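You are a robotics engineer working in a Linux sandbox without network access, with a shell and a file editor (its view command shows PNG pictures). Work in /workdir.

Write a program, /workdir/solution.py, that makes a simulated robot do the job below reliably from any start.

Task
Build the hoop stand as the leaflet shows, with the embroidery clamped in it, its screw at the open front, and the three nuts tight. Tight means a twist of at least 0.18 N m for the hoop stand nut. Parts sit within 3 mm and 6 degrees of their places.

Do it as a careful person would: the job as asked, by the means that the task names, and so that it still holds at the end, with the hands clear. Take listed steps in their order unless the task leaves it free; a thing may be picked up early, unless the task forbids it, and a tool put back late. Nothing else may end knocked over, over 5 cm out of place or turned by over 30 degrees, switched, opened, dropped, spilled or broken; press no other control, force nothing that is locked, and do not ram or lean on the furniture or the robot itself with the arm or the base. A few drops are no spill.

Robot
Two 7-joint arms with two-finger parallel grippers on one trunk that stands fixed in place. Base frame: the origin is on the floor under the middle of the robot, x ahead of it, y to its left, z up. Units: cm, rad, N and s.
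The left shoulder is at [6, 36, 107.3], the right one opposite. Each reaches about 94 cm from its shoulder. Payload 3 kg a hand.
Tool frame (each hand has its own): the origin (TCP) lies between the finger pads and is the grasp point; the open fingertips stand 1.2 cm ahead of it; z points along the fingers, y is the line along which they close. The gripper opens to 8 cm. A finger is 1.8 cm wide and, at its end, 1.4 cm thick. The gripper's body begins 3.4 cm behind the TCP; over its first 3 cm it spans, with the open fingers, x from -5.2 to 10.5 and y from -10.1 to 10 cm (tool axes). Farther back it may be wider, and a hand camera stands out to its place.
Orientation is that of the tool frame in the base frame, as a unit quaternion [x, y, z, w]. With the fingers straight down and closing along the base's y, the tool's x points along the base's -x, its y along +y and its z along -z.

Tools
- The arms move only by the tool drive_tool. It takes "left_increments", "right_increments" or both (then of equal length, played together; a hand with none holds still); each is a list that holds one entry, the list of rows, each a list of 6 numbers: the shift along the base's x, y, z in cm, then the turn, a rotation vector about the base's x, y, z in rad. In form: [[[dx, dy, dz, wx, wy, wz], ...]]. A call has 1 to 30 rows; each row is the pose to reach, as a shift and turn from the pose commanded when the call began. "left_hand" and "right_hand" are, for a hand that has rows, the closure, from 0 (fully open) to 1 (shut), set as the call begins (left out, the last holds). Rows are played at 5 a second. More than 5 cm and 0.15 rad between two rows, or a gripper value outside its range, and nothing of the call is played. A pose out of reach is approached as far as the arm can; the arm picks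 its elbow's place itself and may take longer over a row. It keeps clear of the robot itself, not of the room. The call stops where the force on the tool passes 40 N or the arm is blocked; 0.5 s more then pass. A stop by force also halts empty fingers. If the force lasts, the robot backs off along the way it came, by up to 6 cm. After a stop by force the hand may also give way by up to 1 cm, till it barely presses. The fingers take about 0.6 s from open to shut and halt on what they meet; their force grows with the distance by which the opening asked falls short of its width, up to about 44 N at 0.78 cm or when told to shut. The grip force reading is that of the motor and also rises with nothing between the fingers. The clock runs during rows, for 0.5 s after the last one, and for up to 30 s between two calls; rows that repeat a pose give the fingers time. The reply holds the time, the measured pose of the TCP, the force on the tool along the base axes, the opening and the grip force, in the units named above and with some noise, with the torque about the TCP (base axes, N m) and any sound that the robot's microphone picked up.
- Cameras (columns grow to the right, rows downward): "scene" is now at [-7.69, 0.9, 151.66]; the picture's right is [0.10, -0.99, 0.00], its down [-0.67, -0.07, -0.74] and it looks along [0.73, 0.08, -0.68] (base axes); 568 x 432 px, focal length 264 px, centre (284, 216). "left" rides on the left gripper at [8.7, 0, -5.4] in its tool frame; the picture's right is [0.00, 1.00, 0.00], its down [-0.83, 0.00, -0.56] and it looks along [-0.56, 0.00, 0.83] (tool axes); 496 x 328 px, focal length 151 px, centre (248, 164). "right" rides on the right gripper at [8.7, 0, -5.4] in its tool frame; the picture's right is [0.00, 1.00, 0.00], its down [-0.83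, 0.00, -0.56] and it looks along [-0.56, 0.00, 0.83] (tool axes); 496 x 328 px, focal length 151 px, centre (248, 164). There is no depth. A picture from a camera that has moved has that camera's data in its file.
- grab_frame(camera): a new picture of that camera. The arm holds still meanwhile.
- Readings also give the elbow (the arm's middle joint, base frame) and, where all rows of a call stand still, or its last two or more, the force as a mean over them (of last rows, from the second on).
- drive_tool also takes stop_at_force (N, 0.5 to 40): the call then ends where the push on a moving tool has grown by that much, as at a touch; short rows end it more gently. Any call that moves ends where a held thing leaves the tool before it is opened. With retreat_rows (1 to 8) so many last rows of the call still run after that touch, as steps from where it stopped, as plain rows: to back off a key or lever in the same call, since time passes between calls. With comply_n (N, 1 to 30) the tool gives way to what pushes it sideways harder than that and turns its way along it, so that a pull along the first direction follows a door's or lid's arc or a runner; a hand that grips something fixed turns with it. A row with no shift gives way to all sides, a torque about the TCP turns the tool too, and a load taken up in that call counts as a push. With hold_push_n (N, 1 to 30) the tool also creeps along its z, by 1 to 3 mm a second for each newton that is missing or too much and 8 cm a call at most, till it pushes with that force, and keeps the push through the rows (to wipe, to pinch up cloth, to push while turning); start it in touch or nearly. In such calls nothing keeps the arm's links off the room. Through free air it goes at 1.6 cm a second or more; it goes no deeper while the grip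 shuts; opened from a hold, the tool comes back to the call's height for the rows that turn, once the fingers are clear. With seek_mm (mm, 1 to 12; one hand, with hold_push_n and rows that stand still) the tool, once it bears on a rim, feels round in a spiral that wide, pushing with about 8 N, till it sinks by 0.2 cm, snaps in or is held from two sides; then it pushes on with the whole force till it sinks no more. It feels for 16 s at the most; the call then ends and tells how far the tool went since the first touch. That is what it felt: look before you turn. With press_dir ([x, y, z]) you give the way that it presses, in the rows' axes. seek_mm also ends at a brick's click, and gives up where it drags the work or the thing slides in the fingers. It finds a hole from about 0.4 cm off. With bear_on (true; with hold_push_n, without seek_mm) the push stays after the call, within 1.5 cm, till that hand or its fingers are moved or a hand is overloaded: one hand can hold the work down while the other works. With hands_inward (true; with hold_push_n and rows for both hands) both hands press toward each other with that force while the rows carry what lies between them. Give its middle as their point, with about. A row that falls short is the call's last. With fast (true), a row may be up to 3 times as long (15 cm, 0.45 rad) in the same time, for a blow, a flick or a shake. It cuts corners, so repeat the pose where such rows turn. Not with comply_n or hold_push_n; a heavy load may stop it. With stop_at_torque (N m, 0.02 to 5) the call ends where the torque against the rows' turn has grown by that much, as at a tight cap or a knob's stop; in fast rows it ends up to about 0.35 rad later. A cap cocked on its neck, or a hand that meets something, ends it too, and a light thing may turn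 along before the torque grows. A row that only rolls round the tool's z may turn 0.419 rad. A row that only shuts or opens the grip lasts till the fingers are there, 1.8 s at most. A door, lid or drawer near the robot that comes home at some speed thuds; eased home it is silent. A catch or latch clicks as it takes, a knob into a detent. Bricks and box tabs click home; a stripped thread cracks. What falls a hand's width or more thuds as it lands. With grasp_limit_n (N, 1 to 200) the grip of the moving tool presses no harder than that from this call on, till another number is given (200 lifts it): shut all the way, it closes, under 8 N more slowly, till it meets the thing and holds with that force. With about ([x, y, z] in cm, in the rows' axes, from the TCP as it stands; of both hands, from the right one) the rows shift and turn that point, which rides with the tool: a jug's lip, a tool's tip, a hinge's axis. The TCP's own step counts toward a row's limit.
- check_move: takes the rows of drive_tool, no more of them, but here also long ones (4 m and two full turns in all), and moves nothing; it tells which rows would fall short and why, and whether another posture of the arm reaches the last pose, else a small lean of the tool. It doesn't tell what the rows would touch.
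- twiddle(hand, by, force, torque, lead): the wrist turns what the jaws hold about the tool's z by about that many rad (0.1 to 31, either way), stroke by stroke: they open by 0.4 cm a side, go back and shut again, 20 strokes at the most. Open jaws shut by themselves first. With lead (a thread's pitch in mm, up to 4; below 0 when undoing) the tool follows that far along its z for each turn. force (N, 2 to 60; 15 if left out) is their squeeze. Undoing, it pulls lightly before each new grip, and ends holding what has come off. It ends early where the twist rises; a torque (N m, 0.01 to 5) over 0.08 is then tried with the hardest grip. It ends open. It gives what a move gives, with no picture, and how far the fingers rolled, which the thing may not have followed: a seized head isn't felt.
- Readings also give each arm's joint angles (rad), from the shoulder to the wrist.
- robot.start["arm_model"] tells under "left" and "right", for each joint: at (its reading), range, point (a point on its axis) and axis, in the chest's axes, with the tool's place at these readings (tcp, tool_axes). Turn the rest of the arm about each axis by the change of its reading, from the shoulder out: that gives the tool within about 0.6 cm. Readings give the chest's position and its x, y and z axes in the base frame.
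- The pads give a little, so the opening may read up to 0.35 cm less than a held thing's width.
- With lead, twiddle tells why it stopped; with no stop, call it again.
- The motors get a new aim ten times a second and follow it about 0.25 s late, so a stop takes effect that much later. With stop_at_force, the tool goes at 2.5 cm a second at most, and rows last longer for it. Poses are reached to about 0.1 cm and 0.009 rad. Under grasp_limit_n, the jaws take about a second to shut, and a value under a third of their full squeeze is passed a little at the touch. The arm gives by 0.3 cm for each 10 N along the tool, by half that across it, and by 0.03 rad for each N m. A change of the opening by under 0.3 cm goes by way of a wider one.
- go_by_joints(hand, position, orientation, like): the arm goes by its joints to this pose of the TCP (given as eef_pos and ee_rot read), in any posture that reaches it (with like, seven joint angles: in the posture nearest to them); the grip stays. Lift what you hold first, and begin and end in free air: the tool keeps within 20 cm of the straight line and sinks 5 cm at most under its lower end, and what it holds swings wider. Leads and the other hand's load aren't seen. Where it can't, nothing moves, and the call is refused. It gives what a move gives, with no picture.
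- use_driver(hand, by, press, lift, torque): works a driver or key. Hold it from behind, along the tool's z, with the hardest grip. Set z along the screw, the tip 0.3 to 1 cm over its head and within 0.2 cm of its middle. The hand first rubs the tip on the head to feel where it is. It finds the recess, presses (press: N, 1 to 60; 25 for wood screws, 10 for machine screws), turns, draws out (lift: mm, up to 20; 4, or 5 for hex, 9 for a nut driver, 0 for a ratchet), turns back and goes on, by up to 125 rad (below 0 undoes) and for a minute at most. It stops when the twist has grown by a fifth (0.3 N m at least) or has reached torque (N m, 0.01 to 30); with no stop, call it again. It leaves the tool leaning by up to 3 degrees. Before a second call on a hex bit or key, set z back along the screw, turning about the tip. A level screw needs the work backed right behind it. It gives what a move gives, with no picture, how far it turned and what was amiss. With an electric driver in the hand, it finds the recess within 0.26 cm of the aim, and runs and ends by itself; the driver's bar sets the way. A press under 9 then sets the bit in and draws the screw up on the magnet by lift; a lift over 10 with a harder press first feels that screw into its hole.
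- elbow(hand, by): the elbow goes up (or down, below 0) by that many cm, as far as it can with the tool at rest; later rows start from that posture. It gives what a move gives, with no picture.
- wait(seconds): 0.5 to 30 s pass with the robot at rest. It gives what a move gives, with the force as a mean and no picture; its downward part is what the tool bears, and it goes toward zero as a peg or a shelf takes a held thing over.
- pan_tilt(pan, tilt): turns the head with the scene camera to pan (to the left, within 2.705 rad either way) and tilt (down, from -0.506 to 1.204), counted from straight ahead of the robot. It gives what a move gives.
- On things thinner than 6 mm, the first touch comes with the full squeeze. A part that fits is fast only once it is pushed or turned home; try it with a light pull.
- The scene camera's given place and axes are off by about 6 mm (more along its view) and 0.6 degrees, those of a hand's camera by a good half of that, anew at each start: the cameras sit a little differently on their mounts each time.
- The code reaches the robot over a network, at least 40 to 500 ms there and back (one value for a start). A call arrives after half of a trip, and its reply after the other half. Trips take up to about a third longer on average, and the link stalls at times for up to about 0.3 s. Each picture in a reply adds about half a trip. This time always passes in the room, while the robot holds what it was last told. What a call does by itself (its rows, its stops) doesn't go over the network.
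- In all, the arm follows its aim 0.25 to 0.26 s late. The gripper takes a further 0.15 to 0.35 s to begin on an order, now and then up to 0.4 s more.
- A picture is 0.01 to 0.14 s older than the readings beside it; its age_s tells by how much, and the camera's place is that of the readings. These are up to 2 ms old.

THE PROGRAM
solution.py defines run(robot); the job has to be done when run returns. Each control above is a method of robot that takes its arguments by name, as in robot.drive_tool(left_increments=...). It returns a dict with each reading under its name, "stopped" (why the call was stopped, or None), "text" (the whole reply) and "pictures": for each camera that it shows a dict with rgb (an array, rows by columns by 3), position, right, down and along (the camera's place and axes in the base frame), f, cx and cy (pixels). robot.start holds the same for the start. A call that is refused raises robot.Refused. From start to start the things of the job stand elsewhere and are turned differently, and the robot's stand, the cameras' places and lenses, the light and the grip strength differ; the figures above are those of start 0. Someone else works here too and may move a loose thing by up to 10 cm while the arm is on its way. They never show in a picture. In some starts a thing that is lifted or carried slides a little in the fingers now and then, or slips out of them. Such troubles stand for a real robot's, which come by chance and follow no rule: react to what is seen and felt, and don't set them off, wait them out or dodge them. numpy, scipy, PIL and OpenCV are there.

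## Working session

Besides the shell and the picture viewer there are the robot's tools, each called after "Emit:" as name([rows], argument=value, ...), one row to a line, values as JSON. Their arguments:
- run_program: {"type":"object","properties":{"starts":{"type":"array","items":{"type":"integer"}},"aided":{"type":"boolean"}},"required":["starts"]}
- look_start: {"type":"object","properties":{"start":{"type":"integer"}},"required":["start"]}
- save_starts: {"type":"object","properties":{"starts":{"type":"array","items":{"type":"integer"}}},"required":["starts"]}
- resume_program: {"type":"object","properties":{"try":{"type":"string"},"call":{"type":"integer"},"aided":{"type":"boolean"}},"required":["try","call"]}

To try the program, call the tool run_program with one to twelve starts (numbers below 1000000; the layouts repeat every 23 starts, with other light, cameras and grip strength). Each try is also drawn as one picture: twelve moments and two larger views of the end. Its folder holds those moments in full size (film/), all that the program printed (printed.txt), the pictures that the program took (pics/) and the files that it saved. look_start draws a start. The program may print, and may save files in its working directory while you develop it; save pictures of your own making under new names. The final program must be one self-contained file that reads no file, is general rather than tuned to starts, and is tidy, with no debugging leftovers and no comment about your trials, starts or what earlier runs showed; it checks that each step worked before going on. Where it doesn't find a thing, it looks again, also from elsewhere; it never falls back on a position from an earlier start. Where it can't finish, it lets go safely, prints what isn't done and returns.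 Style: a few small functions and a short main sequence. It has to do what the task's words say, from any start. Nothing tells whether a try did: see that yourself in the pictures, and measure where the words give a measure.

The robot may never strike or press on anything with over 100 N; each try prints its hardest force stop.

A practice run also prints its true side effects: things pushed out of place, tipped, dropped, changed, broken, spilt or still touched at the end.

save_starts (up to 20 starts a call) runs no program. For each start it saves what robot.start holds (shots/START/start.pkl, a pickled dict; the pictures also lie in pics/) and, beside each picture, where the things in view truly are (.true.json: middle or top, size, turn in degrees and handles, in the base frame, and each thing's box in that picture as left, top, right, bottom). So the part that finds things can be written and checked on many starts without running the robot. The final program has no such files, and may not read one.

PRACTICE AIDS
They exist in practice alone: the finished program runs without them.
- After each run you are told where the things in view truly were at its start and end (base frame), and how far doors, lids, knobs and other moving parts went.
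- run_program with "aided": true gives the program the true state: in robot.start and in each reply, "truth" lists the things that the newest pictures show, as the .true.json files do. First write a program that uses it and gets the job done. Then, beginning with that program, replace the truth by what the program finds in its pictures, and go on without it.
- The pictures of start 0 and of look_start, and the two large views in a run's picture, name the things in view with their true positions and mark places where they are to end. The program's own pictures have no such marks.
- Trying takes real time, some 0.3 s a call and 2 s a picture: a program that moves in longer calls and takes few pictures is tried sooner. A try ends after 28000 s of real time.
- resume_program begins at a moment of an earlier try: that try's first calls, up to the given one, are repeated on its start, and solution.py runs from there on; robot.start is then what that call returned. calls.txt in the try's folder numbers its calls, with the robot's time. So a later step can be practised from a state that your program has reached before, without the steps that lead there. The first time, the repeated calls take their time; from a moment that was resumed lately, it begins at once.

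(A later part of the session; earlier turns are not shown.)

View /workdir/pics/a.png

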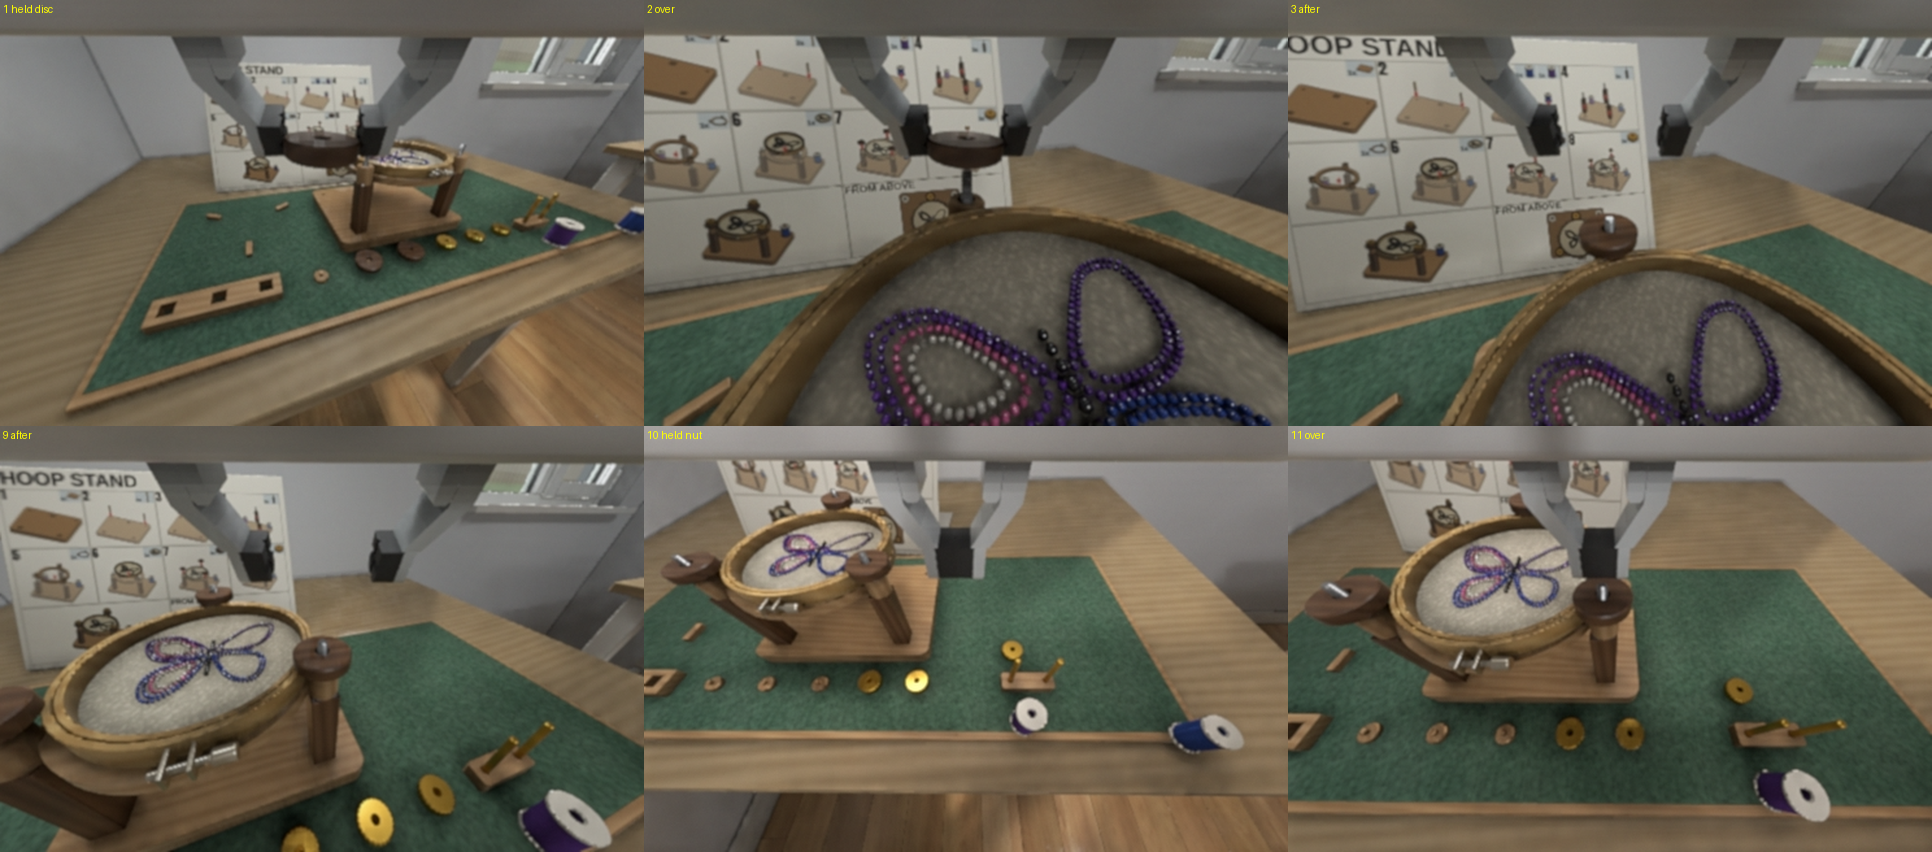

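```bash
cd /workdir && ls && cat lib0.py && cat ex8.py && ls runs
```

```text
cal0.py
ex1.py
ex2.py
ex3.py
ex4.py
ex5.py
ex6.py
ex7.py
ex8.py
lib0.py
m2.py
meas.py
mos.py
pics
runs
shots
show.py
solution.py
start0
tab.py
import numpy as np, pickle, time
from scipy.spatial.transform import Rotation as Rot
np.set_printoptions(suppress=True, precision=3, linewidth=170)
DOWN = Rot.from_quat([0,1,0,0])
def Rz(a): return Rot.from_rotvec([0,0,a])
def Ry(a): return Rot.from_rotvec([0,a,0])
def Rx(a): return Rot.from_rotvec([a,0,0])
def O(yaw,tilt=0): return Rz(yaw)*Ry(-tilt)*DOWN
UP=np.array([0,0,1.])
class Arm:
    def __init__(s, robot, name):
        s.robot, s.name = robot, name
        r=robot.start
        if name+'_eef_pos' not in r: r=robot.wait(seconds=.5)
        s.take(r); s.cp, s.cR = s.p, s.R
    def take(s, r):
        s.r = r; n = s.name
        s.p = np.array(r[n+'_eef_pos'], float); s.R = Rot.from_quat(r[n+'_ee_rot'])
        s.f = np.array(r[n+'_ft_force']); s.w = r[n+'_width']; s.q=np.array(r[n+'_joint angles']); s.t=np.array(r[n+'_wrist_torque'])
        return r
    def go(s, p=None, R=None, grip=None, step=4.0, turn=0.14, hold=0, **kw):
        p = s.cp if p is None else np.array(p, float); R = s.cR if R is None else R
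        while True:
            d = p - s.cp; w = (R*s.cR.inv()).as_rotvec()
            n = max(1, int(np.ceil(max(np.linalg.norm(d)/step, np.linalg.norm(w)/turn))))
            rows = [list(map(float, np.r_[d, w]*k/n)) for k in range(1, n+1)]
            rows += [rows[-1]]*hold
            a = {s.name+'_increments': [rows[:30]]}
            if grip is not None: a[s.name+'_hand'] = float(grip)
            r = s.take(s.robot.drive_tool(**a, **kw))
            l=np.array(rows[:30][-1]); s.cp=s.cp+l[:3]; s.cR=Rot.from_rotvec(l[3:])*s.cR
            s.err=s.p-s.cp; s.rerr=(s.R*s.cR.inv()).as_rotvec()
            if r['stopped'] or 'hold_push_n' in kw or np.linalg.norm(s.err)>.8: s.cp=s.p; s.cR=s.R
            if len(rows) <= 30 or r['stopped']: return r
    def say(s,tag):
        r=s.r
        extra=[l for l in r['text'].split('\n') if not l.startswith(('t:','left_','right_','chest','head','left joints','right joints'))]
        print(tag,'t',r['t'],'p',s.p,'f',s.f,'tq',s.t,'w',s.w,r[s.name+'_grip_force'],[e[:150] for e in extra] or '')
def truth(r,name): return [(t['centre'],t['yaw'],t['tilt']) for t in r['truth'] if name in t['name']]
SHOTS=[]
def shot(robot, cam, tag):
    r = robot.grab_frame(camera=cam)
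    SHOTS.append((tag, cam, r))
    pickle.dump(SHOTS, open('shots.pkl','wb'))
    return r
def sync(A):
    A.go(hold=2); A.cp=A.p; A.cR=A.R
def to(A,p,T=None,**kw):
    A.go(p,T,hold=2,**kw)
def near(r,name,p): return min(truth(r,name),key=lambda t:np.linalg.norm(np.array(t[0])-p),default=None)
def pick(A,p,T,open_,z=92,name=''):
    p=np.array(p,float)
    to(A,[*p[:2],z],T,grip=1-open_/8); to(A,p+[0,0,3]); print(near(shot(A.robot,A.name,'pre '+name),name,p))
    A.go(p,step=1,stop_at_force=6); A.go(grip=1); A.say('grip')
    A.go(p+[0,0,2],step=.5); A.say('lift'); to(A,[*p[:2],z]); print(near(shot(A.robot,A.name,'held '+name),name,A.p),A.p)
def fine(A,p,T=None,tol=.04):
    p=np.array(p,float); T=A.cR if T is None else T
    A.go(p,T,hold=2)
    for i in range(4):
        if np.linalg.norm(A.p-p)<tol: break
        A.go(A.cp+(p-A.p)*.9,T*A.R.inv()*A.cR,hold=1)
    A.cp=p; A.cR=T
def holes(r):
    c,y,_=truth(r,'base')[0]; Q=Rz(np.radians(y+90)); c=np.array([*c[:2],0])
    return [c+Q.apply(v) for v in ([6.73,0,0],[-6.47,7.62,0],[-6.47,-7.62,0],[-2.07,0,0])],np.radians(y+90)
def seek(A,f=8,mm=4):
    t=A.r['t']; A.go(hold=4,hold_push_n=f,seek_mm=mm,press_dir=[0,0,-1]); print('  seek',round(A.r['t']-t,1),A.p,A.f,A.r['stopped'][28:90] if A.r['stopped'] else None)
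def get(A,p,T,open_,name):
    p=np.array(p,float); z=T.apply([0,0,1])
    to(A,p+z*(p[2]-94)/-z[2],T,grip=1-open_/8); to(A,p-3*z); fine(A,p,T); A.go(grip=1); A.say('grip'); A.go(p+[0,0,1.5],step=.5); to(A,p+z*(p[2]-94)/-z[2]); print(near(shot(A.robot,A.name,'held '+name),name,A.p),A.p)
def run(robot):
    L, R = Arm(robot,'left'), Arm(robot,'right'); sync(L); sync(R)
    H,a=holes(shot(robot,'left','pre'))
    for y,k in [(19.3,0),(12.7,1),(6.1,2)]:
        T=O(-.3,.4); h=H[k]
        get(L,[65.5,y,77.05],T,5.2,'disc')
        to(L,h+[0,0,94]); fine(L,h+[0,0,91],T); print(near(shot(robot,'left','over'),'disc',L.p),L.p)
        L.go(h+[0,0,88.2],step=.2,stop_at_force=3); print('down',L.p,near(L.r,'disc',L.p))
        L.go(grip=.4); L.go(L.cp+[0,0,5]); sync(L); print(near(shot(robot,'left','after'),'disc',L.p))
    to(L,[55,32,102],O(0))
    T=O(0); h=H[2]
    get(R,[65.5,-11.5,76.5],T,4.5,'nut')
    to(R,h+[0,0,94]); fine(R,h+[0,0,91],T); print(near(shot(robot,'right','over'),'nut',R.p),R.p)
    R.go(h+[0,0,89.2],step=.1,stop_at_force=3); print('down',R.p,near(R.r,'nut',R.p))
    R.go(hold=5,hold_push_n=5); R.say('push'); print(near(R.r,'nut',R.p))
    for i in range(10):
        r=R.take(robot.twiddle(hand='right',by=6.28,force=15,torque=.25,lead=.8)); R.say('tw'); print('  ',near(R.r,'nut',R.p),near(R.r,'leg',R.p),truth(R.r,'base'))
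        if r['stopped']: print(r['stopped'])
        if 'twist' in r['text']: print(r['text'][-500:]); break
    R.cp=R.p;R.cR=R.R; R.go(R.cp+[0,0,4]); sync(R); print(near(shot(robot,'right','after'),'nut',R.p))
002_start1
004_start1
005_start2
006_start2
007_start5
008_start5
009_start5
010_start5
011_start5
012_start5
```

```bash
cd /workdir && cat cal0.py meas.py show.py tab.py && python3 tab.py | head -150
```

```text
import numpy as np, cv2, pickle, sys, itertools, time
from scipy.spatial.transform import Rotation as Rot
from scipy.optimize import least_squares
class View:
    def __init__(s,p,fix=np.zeros(6)):
        s.raw=p; s.rgb=p['rgb']; s.set(fix)
    def set(s,fix):
        p=s.raw
        A=Rot.from_matrix(np.c_[p['right'],p['down'],p['along']]).as_matrix()
        s.o=p['position']+A@fix[:3]; s.A=A@Rot.from_rotvec(fix[3:6]).as_matrix()
        ex=list(fix[6:])+[0]*5
        s.f=p['f']*(1+ex[1]); s.c=np.array([p['cx']-.5+ex[3],p['cy']-.5+ex[4]]); s.k=ex[2]
    def px(s,P):
        q=(P-s.o)@s.A; n=q[...,:2]/np.maximum(q[...,2:],1e-3)
        return s.c+s.f*n*(1+s.k*np.minimum((n**2).sum(-1,keepdims=True),6))
    def ray(s,uv):
        d=(np.asarray(uv,float)-s.c)/s.f; n=d
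        if s.k:
            for i in range(6): n=d/(1+s.k*(n**2).sum(-1,keepdims=True))
        return np.concatenate([n,np.ones_like(n[...,:1])],-1)@s.A.T
    def hit(s,uv,z):
        r=s.ray(uv); return s.o+r*((z-s.o[2])/r[...,2:])
    def top(s,x0,x1,y0,y1,z,res,img=None):
        X,Y=np.meshgrid(np.arange(x1,x0,-res),np.arange(y1,y0,-res),indexing='ij')
        P=np.stack([X,Y,np.full_like(X,z)],-1); uv=s.px(P).astype(np.float32)
        return cv2.remap(s.rgb if img is None else img,uv[...,0],uv[...,1],cv2.INTER_CUBIC),P
def green(rgb):
    f=cv2.GaussianBlur(rgb,(0,0),1).astype(np.float32)+1
    return (f[...,1]>1.15*f[...,0])&(f[...,1]>1.05*f[...,2])
def matches(V,z,win,res=.1,half=12):
    T=[]
    for v in V:
        im,P=v.top(58,95,-40,45,z,res)
        d=np.linalg.norm(P-v.o,axis=-1)
        m=green(im)&(d*d/(v.o[2]-z)<45)
        g=np.log(im.astype(np.float32).sum(-1)+10); g=cv2.GaussianBlur(g,(0,0),1.2)-cv2.GaussianBlur(g,(0,0),4)
        T.append((g,cv2.erode(m.astype(np.uint8),np.ones((2*half+9,)*2,np.uint8))))
    out=[]
    for a,b in itertools.combinations(range(len(V)),2):
        m=T[a][1]&T[b][1]; e=half+win
        for i in range(e,m.shape[0]-e-1,15):
            for j in range(e,m.shape[1]-e-1,15):
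                if not m[i,j]: continue
                c=cv2.matchTemplate(T[b][0][i-e:i+e+1,j-e:j+e+1],T[a][0][i-half:i+half+1,j-half:j+half+1],cv2.TM_CCOEFF_NORMED)
                u,w=np.unravel_index(c.argmax(),c.shape)
                if c[u,w]<.6 or min(u,w)==0 or max(u,w)==2*win: continue
                du=(c[u-1,w]-c[u+1,w])/(2*(c[u-1,w]+c[u+1,w]-2*c[u,w])); dw=(c[u,w-1]-c[u,w+1])/(2*(c[u,w-1]+c[u,w+1]-2*c[u,w]))
                Q=P[i,j]-res*np.array([u+du-win,w+dw-win,0])
                out.append((a,b,*V[a].px(P[i,j]),*V[b].px(Q)))
    return np.array(out)
def solve(V,M,x,free):
    def res(y):
        xx=x.copy(); xx[free]=y
        for v in V: v.set(xx)
        A=np.zeros((len(M),3)); B=A.copy()
        for k,v in enumerate(V):
            m=M[:,0]==k; A[m]=v.hit(M[m,2:4],75+xx[6]); m=M[:,1]==k; B[m]=v.hit(M[m,4:6],75+xx[6])
        return (A-B)[:,:2].ravel()
    r=least_squares(res,x[free],loss='soft_l1',f_scale=.03); r=least_squares(res,r.x,loss='cauchy',f_scale=.03); e=res(r.x); x=x.copy(); x[free]=r.x
    print(len(M),'med',np.median(abs(e)).round(4),'inl',(abs(e)<.06).mean().round(2),x.round(4))
    return x
if __name__=='__main__':
    np.set_printoptions(suppress=True,linewidth=160)
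    S=pickle.load(open(sys.argv[1]+'/shots.pkl','rb')); F={}
    for cam in ['left','right']:
        V=[View(s[2]['pictures'][cam]) for s in S if s[1]==cam]
        x=np.zeros(11)
        for win in [20,5,3]:
            t=time.time(); M=matches(V,75+x[6],win); x=solve(V,M,x,list(range(6)))
        F[cam]=x
        solve(V,M,x,list(range(7))); solve(V,M,x,list(range(9))); solve(V,M,x,list(range(11)))
    pickle.dump(F,open(sys.argv[1]+'/fix.pkl','wb'))
from cal0 import *
from PIL import Image, ImageDraw
S=pickle.load(open('runs/005_start2/shots.pkl','rb')); F=pickle.load(open('runs/005_start2/fix.pkl','rb'))
V=[View(s[2]['pictures'][s[1]],F[s[1]][:6]) for s in S]
def plane(v,o,a,b,half,n=480,tick=1,label=''):
    t=(np.arange(n)-n/2+.5)*2*half/n
    P=np.array(o)+t[None,:,None]*np.array(a)-t[:,None,None]*np.array(b)
    uv=v.px(P).astype(np.float32)
    im=Image.fromarray(cv2.remap(v.rgb,uv[...,0],uv[...,1],cv2.INTER_CUBIC)); d=ImageDraw.Draw(im)
    for i in np.arange(-int(half/tick),int(half/tick)+1)*tick:
        for j in np.arange(-int(half/tick),int(half/tick)+1)*tick:
            x,y=n/2+i*n/2/half,n/2+j*n/2/half
            d.rectangle([x-1,y-1,x,y],fill='red' if i==0 or j==0 else 'cyan')
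    d.text((2,2),label,fill='yellow')
    return im
def sheet(ims,nc=4,name='pics/a.png'):
    w,h=ims[0].size
    M=Image.new('RGB',(w*nc,h*((len(ims)+nc-1)//nc)))
    for i,im in enumerate(ims): M.paste(im,(w*(i%nc),h*(i//nc)))
    M.save(name)
if __name__=='__main__':
  R_,F_,U_=[0,-1,0],[1,0,0],[0,0,1]
  sheet([plane(V[12],[83.7,2.5,77],R_,F_,12,label='base z77'),
   plane(V[7],[77.1,10.2,77],R_,F_,2.5,tick=.5,label='mortise 77.1,10.2'),
   plane(V[7],[90.3,11.3,77],R_,F_,2.5,tick=.5,label='pinhole 90.3,11.3'),
   plane(V[5],[81.5,28,78.1],R_,F_,10,label='ring z78.1'),
   plane(V[5],[81.5,28,76.8],R_,F_,10,label='ring z76.8'),
   plane(V[2],[64.5,31,82],R_,U_,7,label='legs front x64.5 z82'),
   plane(V[2],[65.5,31,86],R_,U_,3,tick=.5,label='stud z86'),
   plane(V[17],[82.8,-22.5,76.4],R_,F_,10,label='hoop z76.4'),
   plane(V[10],[65.5,6.1,76.5],R_,F_,2.5,tick=.5,label='disc'),
   plane(V[10],[65.5,-.3,76.4],R_,F_,2.5,tick=.5,label='nut'),
   plane(V[17],[68.9,-21.1,78.8],R_,F_,2.5,tick=.5,label='reel'),
   plane(V[20],[57.1,-27.1,76],R_,U_,3,tick=.5,label='reel side z76'),
   plane(V[15],[65.5,-18.7,78],R_,U_,4,tick=.5,label='pins z78'),
   plane(V[20],[64.2,-12.5,76],[.6,-.8,0],U_,2.5,tick=.5,label='nut side z76'),
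   plane(V[7],[76.1,20.3,77],[1,-.3,0],U_,2.5,tick=.5,label='boss side z77'),
   plane(V[4],[65.5,6.1,76.5],R_,F_,2.5,tick=.5,label='disc'),
  ])
import pickle,sys
from PIL import Image, ImageDraw
S=pickle.load(open(sys.argv[1]+'/shots.pkl','rb'))
ks=[int(k) for k in sys.argv[2].split(',')]; z=float(sys.argv[3]) if len(sys.argv)>3 else 2; nc=int(sys.argv[4]) if len(sys.argv)>4 else 2
W,H=int(496*z),int(328*z)
M=Image.new('RGB',(W*nc,H*((len(ks)+nc-1)//nc)))
for i,k in enumerate(ks):
    p=S[k][2]['pictures'][S[k][1]]
    im=Image.fromarray(p['rgb'])
    if S[k][1]!='scene': im=im.rotate(180)
    im=im.resize((W,H),Image.LANCZOS); ImageDraw.Draw(im).text((3,3),f'{k} {S[k][0]}',fill='yellow')
    M.paste(im,(W*(i%nc),H*(i//nc)))
M.save('pics/a.png')
import json,pickle,sys
for s in range(26):
    T={}
    for c in ['scene','left','right']:
        for t in json.load(open(f'shots/{s}/pics/000_{c}.true.json'))['things']:
            T[(t['name'],tuple(t['centre']))]=t
    d=pickle.load(open(f'shots/{s}/start.pkl','rb'))
    print('==',s,d['left_eef_pos'],d['right_eef_pos'],d['chest position'],[round(d['pictures'][c]['f'],1) for c in ['scene','left','right']],[d['pictures'][c]['rgb'].shape for c in ['scene','left','right']])
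    for k in sorted(T):
        t=T[k]; print('  ',t['name'],t['centre'],t['size'],t['yaw'],t['tilt'],t['foot_top_z'],{a:b for a,b in t.items() if a not in('name','centre','size','yaw','tilt','foot_top_z','box')} or '')
== 0 [52.18, 21.18, 100.89] [50.33, -19.58, 108.16] [-0.01, 0.0, 107.31] [264.2, 151.2, 151.2] [(432, 568, 3), (328, 496, 3), (328, 496, 3)]
   beaded embroidery hoop [81.8, -22.2, 75.7] [15.2, 16.4, 1.4] -90.0 0 [75.0, 76.4] 
   blue nylon reel [69.0, -19.5, 76.9] [2.8, 2.7, 3.8] 101.0 0 [75.0, 78.8] 
   brass spool pin [65.1, -20.5, 78.1] [0.6, 0.6, 6.2] -90.0 0 [75.0, 81.2] 
   brass spool pin [65.1, -16.5, 78.1] [0.6, 0.6, 6.2] -90.0 0 [75.0, 81.2] 
   hoop seat ring [80.3, 36.1, 76.2] [17.3, 17.7, 2.3] 80.0 0 [75.0, 77.3] 
   hoop stand base [83.2, 2.8, 76.0] [22.0, 17.8, 2.0] -90.0 0 [75.0, 77.0] 
   hoop stand nut [63.2, -13.2, 75.7] [2.6, 2.6, 1.4] -124.0 0 [75.0, 76.4] 
   hoop stand nut [65.0, -5.7, 75.7] [2.6, 2.6, 1.4] -90.0 0 [75.0, 76.4] 
   hoop stand nut [65.0, -0.1, 75.7] [2.6, 2.6, 1.4] -90.0 0 [75.0, 76.4] 
   purple nylon reel [62.9, -25.9, 76.9] [2.8, 2.7, 3.8] 176.0 0 [75.0, 78.8] 
   walnut clamp disc [64.9, 12.9, 76.0] [3.6, 3.6, 0.9] -90.0 0 [75.6, 76.5] 
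   walnut clamp disc [64.9, 19.5, 76.0] [3.6, 3.6, 0.9] -90.0 0 [75.6, 76.5] 
   walnut clamp disc [65.0, 6.3, 76.0] [3.6, 3.6, 0.9] -90.0 0 [75.6, 76.5] 
   walnut leg [64.8, 31.2, 81.6] [2.0, 2.0, 13.3] -90.0 0 [75.0, 88.3] 
   walnut leg [64.8, 36.2, 81.6] [2.0, 2.0, 13.3] -90.0 0 [75.0, 88.3] 
   walnut leg [64.9, 26.2, 81.6] [2.0, 2.0, 13.3] -90.0 0 [75.0, 88.3] 
== 1 [67.69, 15.8, 104.09] [57.1, -35.75, 109.7] [0.0, 0.01, 107.29] [250.5, 151.2, 151.2] [(432, 568, 3), (328, 496, 3), (328, 496, 3)]
   beaded embroidery hoop [82.2, -32.5, 75.7] [15.2, 16.4, 1.4] -90.0 0 [75.0, 76.4] 
   blue nylon reel [70.9, -18.2, 76.9] [2.8, 2.7, 3.8] 29.0 0 [75.0, 78.8] 
   brass spool pin [65.5, -30.7, 78.1] [0.6, 0.6, 6.2] -90.0 0 [75.0, 81.2] 
   brass spool pin [65.5, -26.7, 78.1] [0.6, 0.6, 6.2] -90.0 0 [75.0, 81.2] 
   hoop seat ring [81.5, 18.0, 77.0] [17.3, 17.7, 2.3] -90.0 0 [75.8, 78.1] 
   hoop stand base [83.7, -7.5, 76.0] [22.0, 17.8, 2.0] -90.0 0 [75.0, 77.0] 
   hoop stand nut [65.5, -21.5, 75.7] [2.6, 2.6, 1.4] -90.0 0 [75.0, 76.4] 
   hoop stand nut [65.5, -15.9, 75.7] [2.6, 2.6, 1.4] -90.0 0 [75.0, 76.4] 
   hoop stand nut [65.5, -10.3, 75.7] [2.6, 2.6, 1.4] -90.0 0 [75.0, 76.4] 
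   purple nylon reel [69.5, -35.9, 76.9] [2.8, 2.7, 3.8] -114.0 0 [75.0, 78.8] 
   walnut clamp disc [65.5, -3.9, 76.0] [3.6, 3.6, 0.9] -90.0 0 [75.6, 76.5] 
   walnut clamp disc [65.5, 2.7, 76.0] [3.6, 3.6, 0.9] -90.0 0 [75.6, 76.5] 
   walnut clamp disc [65.5, 9.3, 76.0] [3.6, 3.6, 0.9] -90.0 0 [75.6, 76.5] 
   walnut leg [65.5, 16.0, 81.6] [2.0, 2.0, 13.3] -90.0 0 [75.0, 88.3] 
   walnut leg [65.5, 21.0, 81.6] [2.0, 2.0, 13.3] -90.0 0 [75.0, 88.3] 
   walnut leg [65.5, 26.0, 81.6] [2.0, 2.0, 13.3] -90.0 0 [75.0, 88.3] 
== 2 [62.09, 19.64, 109.72] [57.72, -29.28, 103.82] [0.02, 0.0, 107.3] [264.5, 151.2, 151.2] [(432, 568, 3), (328, 496, 3), (328, 496, 3)]
   beaded embroidery hoop [82.2, -22.5, 75.7] [15.2, 16.4, 1.4] -90.0 0 [75.0, 76.4] 
   blue nylon reel [57.1, -27.1, 75.9] [2.8, 2.7, 3.8] -25.0 0 [74.0, 77.8] 
   brass spool pin [65.5, -20.7, 78.1] [0.6, 0.6, 6.2] -90.0 0 [75.0, 81.2] 
   brass spool pin [65.5, -16.7, 78.1] [0.6, 0.6, 6.2] -90.0 0 [75.0, 81.2] 
   hoop seat ring [81.5, 28.0, 77.0] [17.3, 17.7, 2.3] -90.0 0 [75.8, 78.1] 
   hoop stand base [83.7, 2.5, 76.0] [22.0, 17.8, 2.0] -90.0 0 [75.0, 77.0] 
   hoop stand nut [64.2, -12.5, 75.7] [2.6, 2.6, 1.4] 14.0 0 [75.0, 76.4] 
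   hoop stand nut [65.5, -5.9, 75.7] [2.6, 2.6, 1.4] -90.0 0 [75.0, 76.4] 
   hoop stand nut [65.5, -0.3, 75.7] [2.6, 2.6, 1.4] -90.0 0 [75.0, 76.4] 
   purple nylon reel [68.9, -21.1, 76.9] [2.8, 2.7, 3.8] -13.0 0 [75.0, 78.8] 
   walnut clamp disc [65.5, 6.1, 76.0] [3.6, 3.6, 0.9] -90.0 0 [75.6, 76.5] 
   walnut clamp disc [65.5, 12.7, 76.0] [3.6, 3.6, 0.9] -90.0 0 [75.6, 76.5] 
   walnut clamp disc [65.5, 19.3, 76.0] [3.6, 3.6, 0.9] -90.0 0 [75.6, 76.5] 
   walnut leg [65.5, 26.0, 81.6] [2.0, 2.0, 13.3] -90.0 0 [75.0, 88.3] 
   walnut leg [65.5, 31.0, 81.6] [2.0, 2.0, 13.3] -90.0 0 [75.0, 88.3] 
   walnut leg [65.5, 36.0, 81.6] [2.0, 2.0, 13.3] -90.0 0 [75.0, 88.3] 
== 3 [61.19, 12.8, 108.71] [59.75, -34.37, 99.82] [-0.01, -0.0, 107.3] [213.4, 151.2, 151.2] [(432, 568, 3), (328, 496, 3), (328, 496, 3)]
   beaded embroidery hoop [82.2, -32.5, 75.7] [15.2, 16.4, 1.4] -90.0 0 [75.0, 76.4] 
   blue nylon reel [65.8, -45.1, 76.9] [2.8, 2.7, 3.8] 38.0 0 [75.0, 78.8] 
   brass spool pin [65.5, -30.7, 78.1] [0.6, 0.6, 6.2] -90.0 0 [75.0, 81.2] 
   brass spool pin [65.5, -26.7, 78.1] [0.6, 0.6, 6.2] -90.0 0 [75.0, 81.2] 
   hoop seat ring [81.5, 18.0, 77.0] [17.3, 17.7, 2.3] -90.0 0 [75.8, 78.1] 
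   hoop stand base [83.7, -7.5, 76.0] [22.0, 17.8, 2.0] -90.0 0 [75.0, 77.0] 
   hoop stand nut [65.5, -21.5, 75.7] [2.6, 2.6, 1.4] -90.0 0 [75.0, 76.4] 
   hoop stand nut [65.5, -15.9, 75.7] [2.6, 2.6, 1.4] -90.0 0 [75.0, 76.4] 
   hoop stand nut [65.5, -10.3, 75.7] [2.6, 2.6, 1.4] -90.0 0 [75.0, 76.4] 
   purple nylon reel [60.1, -17.2, 76.9] [2.8, 2.7, 3.8] -118.0 0 [75.0, 78.8] 
   walnut clamp disc [65.5, -3.9, 76.0] [3.6, 3.6, 0.9] -90.0 0 [75.6, 76.5] 
   walnut clamp disc [65.5, 2.7, 76.0] [3.6, 3.6, 0.9] -90.0 0 [75.6, 76.5] 
   walnut clamp disc [65.5, 9.3, 76.0] [3.6, 3.6, 0.9] -90.0 0 [75.6, 76.5] 
   walnut leg [65.5, 16.0, 81.6] [2.0, 2.0, 13.3] -90.0 0 [75.0, 88.3] 
   walnut leg [65.5, 21.0, 81.6] [2.0, 2.0, 13.3] -90.0 0 [75.0, 88.3] 
   walnut leg [65.5, 26.0, 81.6] [2.0, 2.0, 13.3] -90.0 0 [75.0, 88.3] 
== 4 [63.64, 19.44, 109.54] [46.48, -24.81, 102.18] [-0.0, -0.0, 107.28] [243.0, 151.2, 151.2] [(432, 568, 3), (328, 496, 3), (328, 496, 3)]
   beaded embroidery hoop [83.1, -24.0, 75.7] [15.2, 16.4, 1.4] 92.0 0 [75.0, 76.4] 
   blue nylon reel [78.0, -35.9, 76.9] [2.8, 2.7, 3.8] -150.0 0 [75.0, 78.8] 
   brass spool pin [65.5, -20.7, 78.1] [0.6, 0.6, 6.2] -90.0 0 [75.0, 81.2] 
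   brass spool pin [65.5, -16.7, 78.1] [0.6, 0.6, 6.2] -90.0 0 [75.0, 81.2] 
   hoop seat ring [78.4, 37.7, 76.6] [17.3, 17.7, 2.3] -82.0 4 [74.7, 78.5] 
   hoop stand base [83.7, 2.5, 76.0] [22.0, 17.8, 2.0] -90.0 0 [75.0, 77.0] 
   hoop stand nut [65.5, -11.5, 75.7] [2.6, 2.6, 1.4] -90.0 0 [75.0, 76.4] 
   hoop stand nut [65.5, -5.9, 75.7] [2.6, 2.6, 1.4] -90.0 0 [75.0, 76.4] 
   hoop stand nut [65.5, -0.3, 75.7] [2.6, 2.6, 1.4] -90.0 0 [75.0, 76.4] 
   purple nylon reel [71.2, 0.1, 76.9] [2.8, 2.7, 3.8] -28.0 0 [75.0, 78.8] 
   walnut clamp disc [65.5, 6.1, 76.0] [3.6, 3.6, 0.9] -90.0 0 [75.6, 76.5] 
   walnut clamp disc [65.5, 12.7, 76.0] [3.6, 3.6, 0.9] -90.0 0 [75.6, 76.5] 
   walnut clamp disc [65.5, 19.3, 76.0] [3.6, 3.6, 0.9] -90.0 0 [75.6, 76.5] 
   walnut leg [65.5, 26.0, 81.6] [2.0, 2.0, 13.3] -90.0 0 [75.0, 88.3] 
   walnut leg [65.5, 31.0, 81.6] [2.0, 2.0, 13.3] -90.0 0 [75.0, 88.3] 
   walnut leg [65.5, 36.0, 81.6] [2.0, 2.0, 13.3] -90.0 0 [75.0, 88.3] 
== 5 [48.02, 22.88, 100.17] [49.22, -22.8, 107.13] [0.0, 0.0, 107.31] [212.1, 151.2, 151.2] [(432, 568, 3), (328, 496, 3), (328, 496, 3)]
   beaded embroidery hoop [82.2, -22.5, 75.7] [15.2, 16.4, 1.4] -90.0 0 [75.0, 76.4] 
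   blue nylon reel [59.8, -34.1, 76.9] [2.8, 2.7, 3.8] -27.0 0 [75.0, 78.8] 
   brass spool pin [65.5, -20.7, 78.1] [0.6, 0.6, 6.2] -90.0 0 [75.0, 81.2] 
   brass spool pin [65.5, -16.7, 78.1] [0.6, 0.6, 6.2] -90.0 0 [75.0, 81.2] 
   hoop seat ring [81.5, 28.0, 77.0] [17.3, 17.7, 2.3] -90.0 0 [75.8, 78.1] 
   hoop stand base [83.7, 2.5, 76.0] [22.0, 17.8, 2.0] -90.0 0 [75.0, 77.0] 
   hoop stand nut [65.5, -11.5, 75.7] [2.6, 2.6, 1.4] -90.0 0 [75.0, 76.4] 
   hoop stand nut [65.5, -5.9, 75.7] [2.6, 2.6, 1.4] -90.0 0 [75.0, 76.4] 
   hoop stand nut [65.5, -0.3, 75.7] [2.6, 2.6, 1.4] -90.0 0 [75.0, 76.4] 
   purple nylon reel [61.3, -17.8, 76.9] [2.8, 2.7, 3.8] 74.0 0 [75.0, 78.8] 
   walnut clamp disc [65.5, 6.1, 76.0] [3.6, 3.6, 0.9] -90.0 0 [75.6, 76.5] 
   walnut clamp disc [65.5, 12.7, 76.0] [3.6, 3.6, 0.9] -90.0 0 [75.6, 76.5] 
   walnut clamp disc [65.5, 19.3, 76.0] [3.6, 3.6, 0.9] -90.0 0 [75.6, 76.5] 
   walnut leg [65.5, 26.0, 81.6] [2.0, 2.0, 13.3] -90.0 0 [75.0, 88.3] 
   walnut leg [65.5, 31.0, 81.6] [2.0, 2.0, 13.3] -90.0 0 [75.0, 88.3] 
   walnut leg [65.5, 36.0, 81.6] [2.0, 2.0, 13.3] -90.0 0 [75.0, 88.3] 
== 6 [56.31, 21.88, 103.09] [48.07, -19.38, 107.59] [-0.02, 0.0, 107.32] [288.8, 151.2, 151.2] [(432, 568, 3), (328, 496, 3), (328, 496, 3)]
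   beaded embroidery hoop [82.2, -22.5, 75.7] [15.2, 16.4, 1.4] -90.0 0 [75.0, 76.4] 
   blue nylon reel [70.1, 0.0, 76.9] [2.8, 2.7, 3.8] 83.0 0 [75.0, 78.8] 
   brass spool pin [65.5, -20.7, 78.1] [0.6, 0.6, 6.2] -90.0 0 [75.0, 81.2] 
   brass spool pin [65.5, -16.7, 78.1] [0.6, 0.6, 6.2] -90.0 0 [75.0, 81.2] 
   hoop seat ring [79.1, 38.4, 76.6] [17.3, 17.7, 2.3] 160.0 8 [73.9, 79.2] 
   hoop stand base [83.7, 2.5, 76.0] [22.0, 17.8, 2.0] -90.0 0 [75.0, 77.0] 
   hoop stand nut [65.5, -11.5, 75.7] [2.6, 2.6, 1.4] -90.0 0 [75.0, 76.4] 
   hoop stand nut [65.5, -5.9, 75.7] [2.6, 2.6, 1.4] -90.0 0 [75.0, 76.4] 
   hoop stand nut [65.5, -0.3, 75.7] [2.6, 2.6, 1.4] -90.0 0 [75.0, 76.4] 
   purple nylon reel [73.2, -34.5, 76.9] [2.8, 2.7, 3.8] 78.0 0 [75.0, 78.8] 
   walnut clamp disc [65.5, 6.1, 76.0] [3.6, 3.6, 0.9] -90.0 0 [75.6, 76.5] 
   walnut clamp disc [65.5, 12.7, 76.0] [3.6, 3.6, 0.9] -90.0 0 [75.6, 76.5] 
   walnut clamp disc [65.5, 19.3, 76.0] [3.6, 3.6, 0.9] -90.0 0 [75.6, 76.5] 
   walnut leg [65.5, 26.0, 81.6] [2.0, 2.0, 13.3] -90.0 0 [75.0, 88.3] 
   walnut leg [65.5, 31.0, 81.6] [2.0, 2.0, 13.3] -90.0 0 [75.0, 88.3] 
   walnut leg [65.5, 36.0, 81.6] [2.0, 2.0, 13.3] -90.0 0 [75.0, 88.3] 
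== 7 [63.25, 11.24, 106.39] [45.13, -25.45, 102.01] [0.02, -0.01, 107.31] [272.4, 151.2, 151.2] [(432, 568, 3), (328, 496, 3), (328, 496, 3)]
   beaded embroidery hoop [82.2, -32.5, 75.7] [15.2, 16.4, 1.4] -90.0 0 [75.0, 76.4] 
   blue nylon reel [66.4, -48.6, 75.9] [2.8, 2.7, 3.8] 135.0 0 [74.0, 77.8] 
   brass spool pin [65.5, -30.7, 78.1] [0.6, 0.6, 6.2] -90.0 0 [75.0, 81.2] 
   brass spool pin [65.5, -26.7, 78.1] [0.6, 0.6, 6.2] -90.0 0 [75.0, 81.2] 
   hoop seat ring [78.7, 14.2, 77.0] [17.3, 17.7, 2.3] 0.0 5 [74.8, 79.2] 
   hoop stand base [79.8, -9.6, 76.0] [22.0, 17.8, 2.0] -98.0 0 [75.0, 77.0] 
   hoop stand nut [64.0, -8.8, 75.7] [2.6, 2.6, 1.4] -27.0 0 [75.0, 76.4] 
   hoop stand nut [65.5, -21.5, 75.7] [2.6, 2.6, 1.4] -90.0 0 [75.0, 76.4] 
   hoop stand nut [65.5, -15.9, 75.7] [2.6, 2.6, 1.4] -90.0 0 [75.0, 76.4] 
   purple nylon reel [61.4, -44.7, 76.9] [2.8, 2.7, 3.8] -59.0 0 [75.0, 78.8] 
   walnut clamp disc [65.5, -3.9, 76.0] [3.6, 3.6, 0.9] -90.0 0 [75.6, 76.5] 
   walnut clamp disc [65.5, 2.7, 76.0] [3.6, 3.6, 0.9] -90.0 0 [75.6, 76.5] 
   walnut clamp disc [65.5, 9.3, 76.0] [3.6, 3.6, 0.9] -90.0 0 [75.6, 76.5] 
   walnut leg [65.5, 16.0, 81.6] [2.0, 2.0, 13.3] -90.0 0 [75.0, 88.3] 
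   walnut leg [65.5, 21.0, 81.6] [2.0, 2.0, 13.3] -90.0 0 [75.0, 88.3] 
   walnut leg [65.5, 26.0, 81.6] [2.0, 2.0, 13.3] -90.0 0 [75.0, 88.3] 
== 8 [62.15, 22.39, 105.39] [45.37, -28.45, 102.87] [-0.01, 0.0, 107.3] [234.1, 151.2, 151.2] [(432, 568, 3), (328, 496, 3), (328, 496, 3)]
   beaded embroidery hoop [87.2, -27.5, 75.7] [15.2, 16.4, 1.4] -90.0 0 [75.0, 76.4] 
   blue nylon reel [75.2, -43.6, 75.3] [2.8, 2.7, 3.8] 170.0 90 [73.4, 77.2] 
   brass spool pin [70.5, -25.7, 78.1] [0.6, 0.6, 6.2] -90.0 0 [75.0, 81.2] 
   brass spool pin [70.5, -21.7, 78.1] [0.6, 0.6, 6.2] -90.0 0 [75.0, 81.2] 
   hoop seat ring [86.9, 26.8, 76.5] [17.3, 17.7, 2.3] -84.0 3 [74.7, 78.4] 
   hoop stand base [83.9, -2.7, 76.0] [22.0, 17.8, 2.0] -93.0 0 [75.0, 77.0] 
   hoop stand nut [70.5, -16.5, 75.7] [2.6, 2.6, 1.4] -90.0 0 [75.0, 76.4] 
   hoop stand nut [70.5, -10.9, 75.7] [2.6, 2.6, 1.4] -90.0 0 [75.0, 76.4] 
   hoop stand nut [70.5, -5.3, 75.7] [2.6, 2.6, 1.4] -90.0 0 [75.0, 76.4] 
   purple nylon reel [81.1, -39.9, 76.9] [2.8, 2.7, 3.8] 83.0 0 [75.0, 78.8] 
   walnut clamp disc [70.5, 1.1, 76.0] [3.6, 3.6, 0.9] -90.0 0 [75.6, 76.5] 
   walnut clamp disc [70.5, 7.7, 76.0] [3.6, 3.6, 0.9] -90.0 0 [75.6, 76.5] 
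   walnut clamp disc [70.5, 14.3, 76.0] [3.6, 3.6, 0.9] -90.0 0 [75.6, 76.5] Traceback (most recent call last):
  File "/workdir/tab.py", line 8, in <module>
    print('==',s,d['left_eef_pos'],d['right_eef_pos'],d['chest position'],[round(d['pictures'][c]['f'],1) for c in ['scene','left','right']],[d['pictures'][c]['rgb'].shape for c in ['scene','left','right']])
    ~~~~~^^^^^^^^^^^^^^^^^^^^^^^^^^^^^^^^^^^^^^^^^^^^^^^^^^^^^^^^^^^^^^^^^^^^^^^^^^^^^^^^^^^^^^^^^^^^^^^^^^^^^^^^^^^^^^^^^^^^^^^^^^^^^^^^^^^^^^^^^^^^^^^^^^^^^^^^^^^^^^^^^^^^^^^^^^^^^^^^^^^^^^^^^^^^^^^^^^^^^^
BrokenPipeError: [Errno 32] Broken pipe
```

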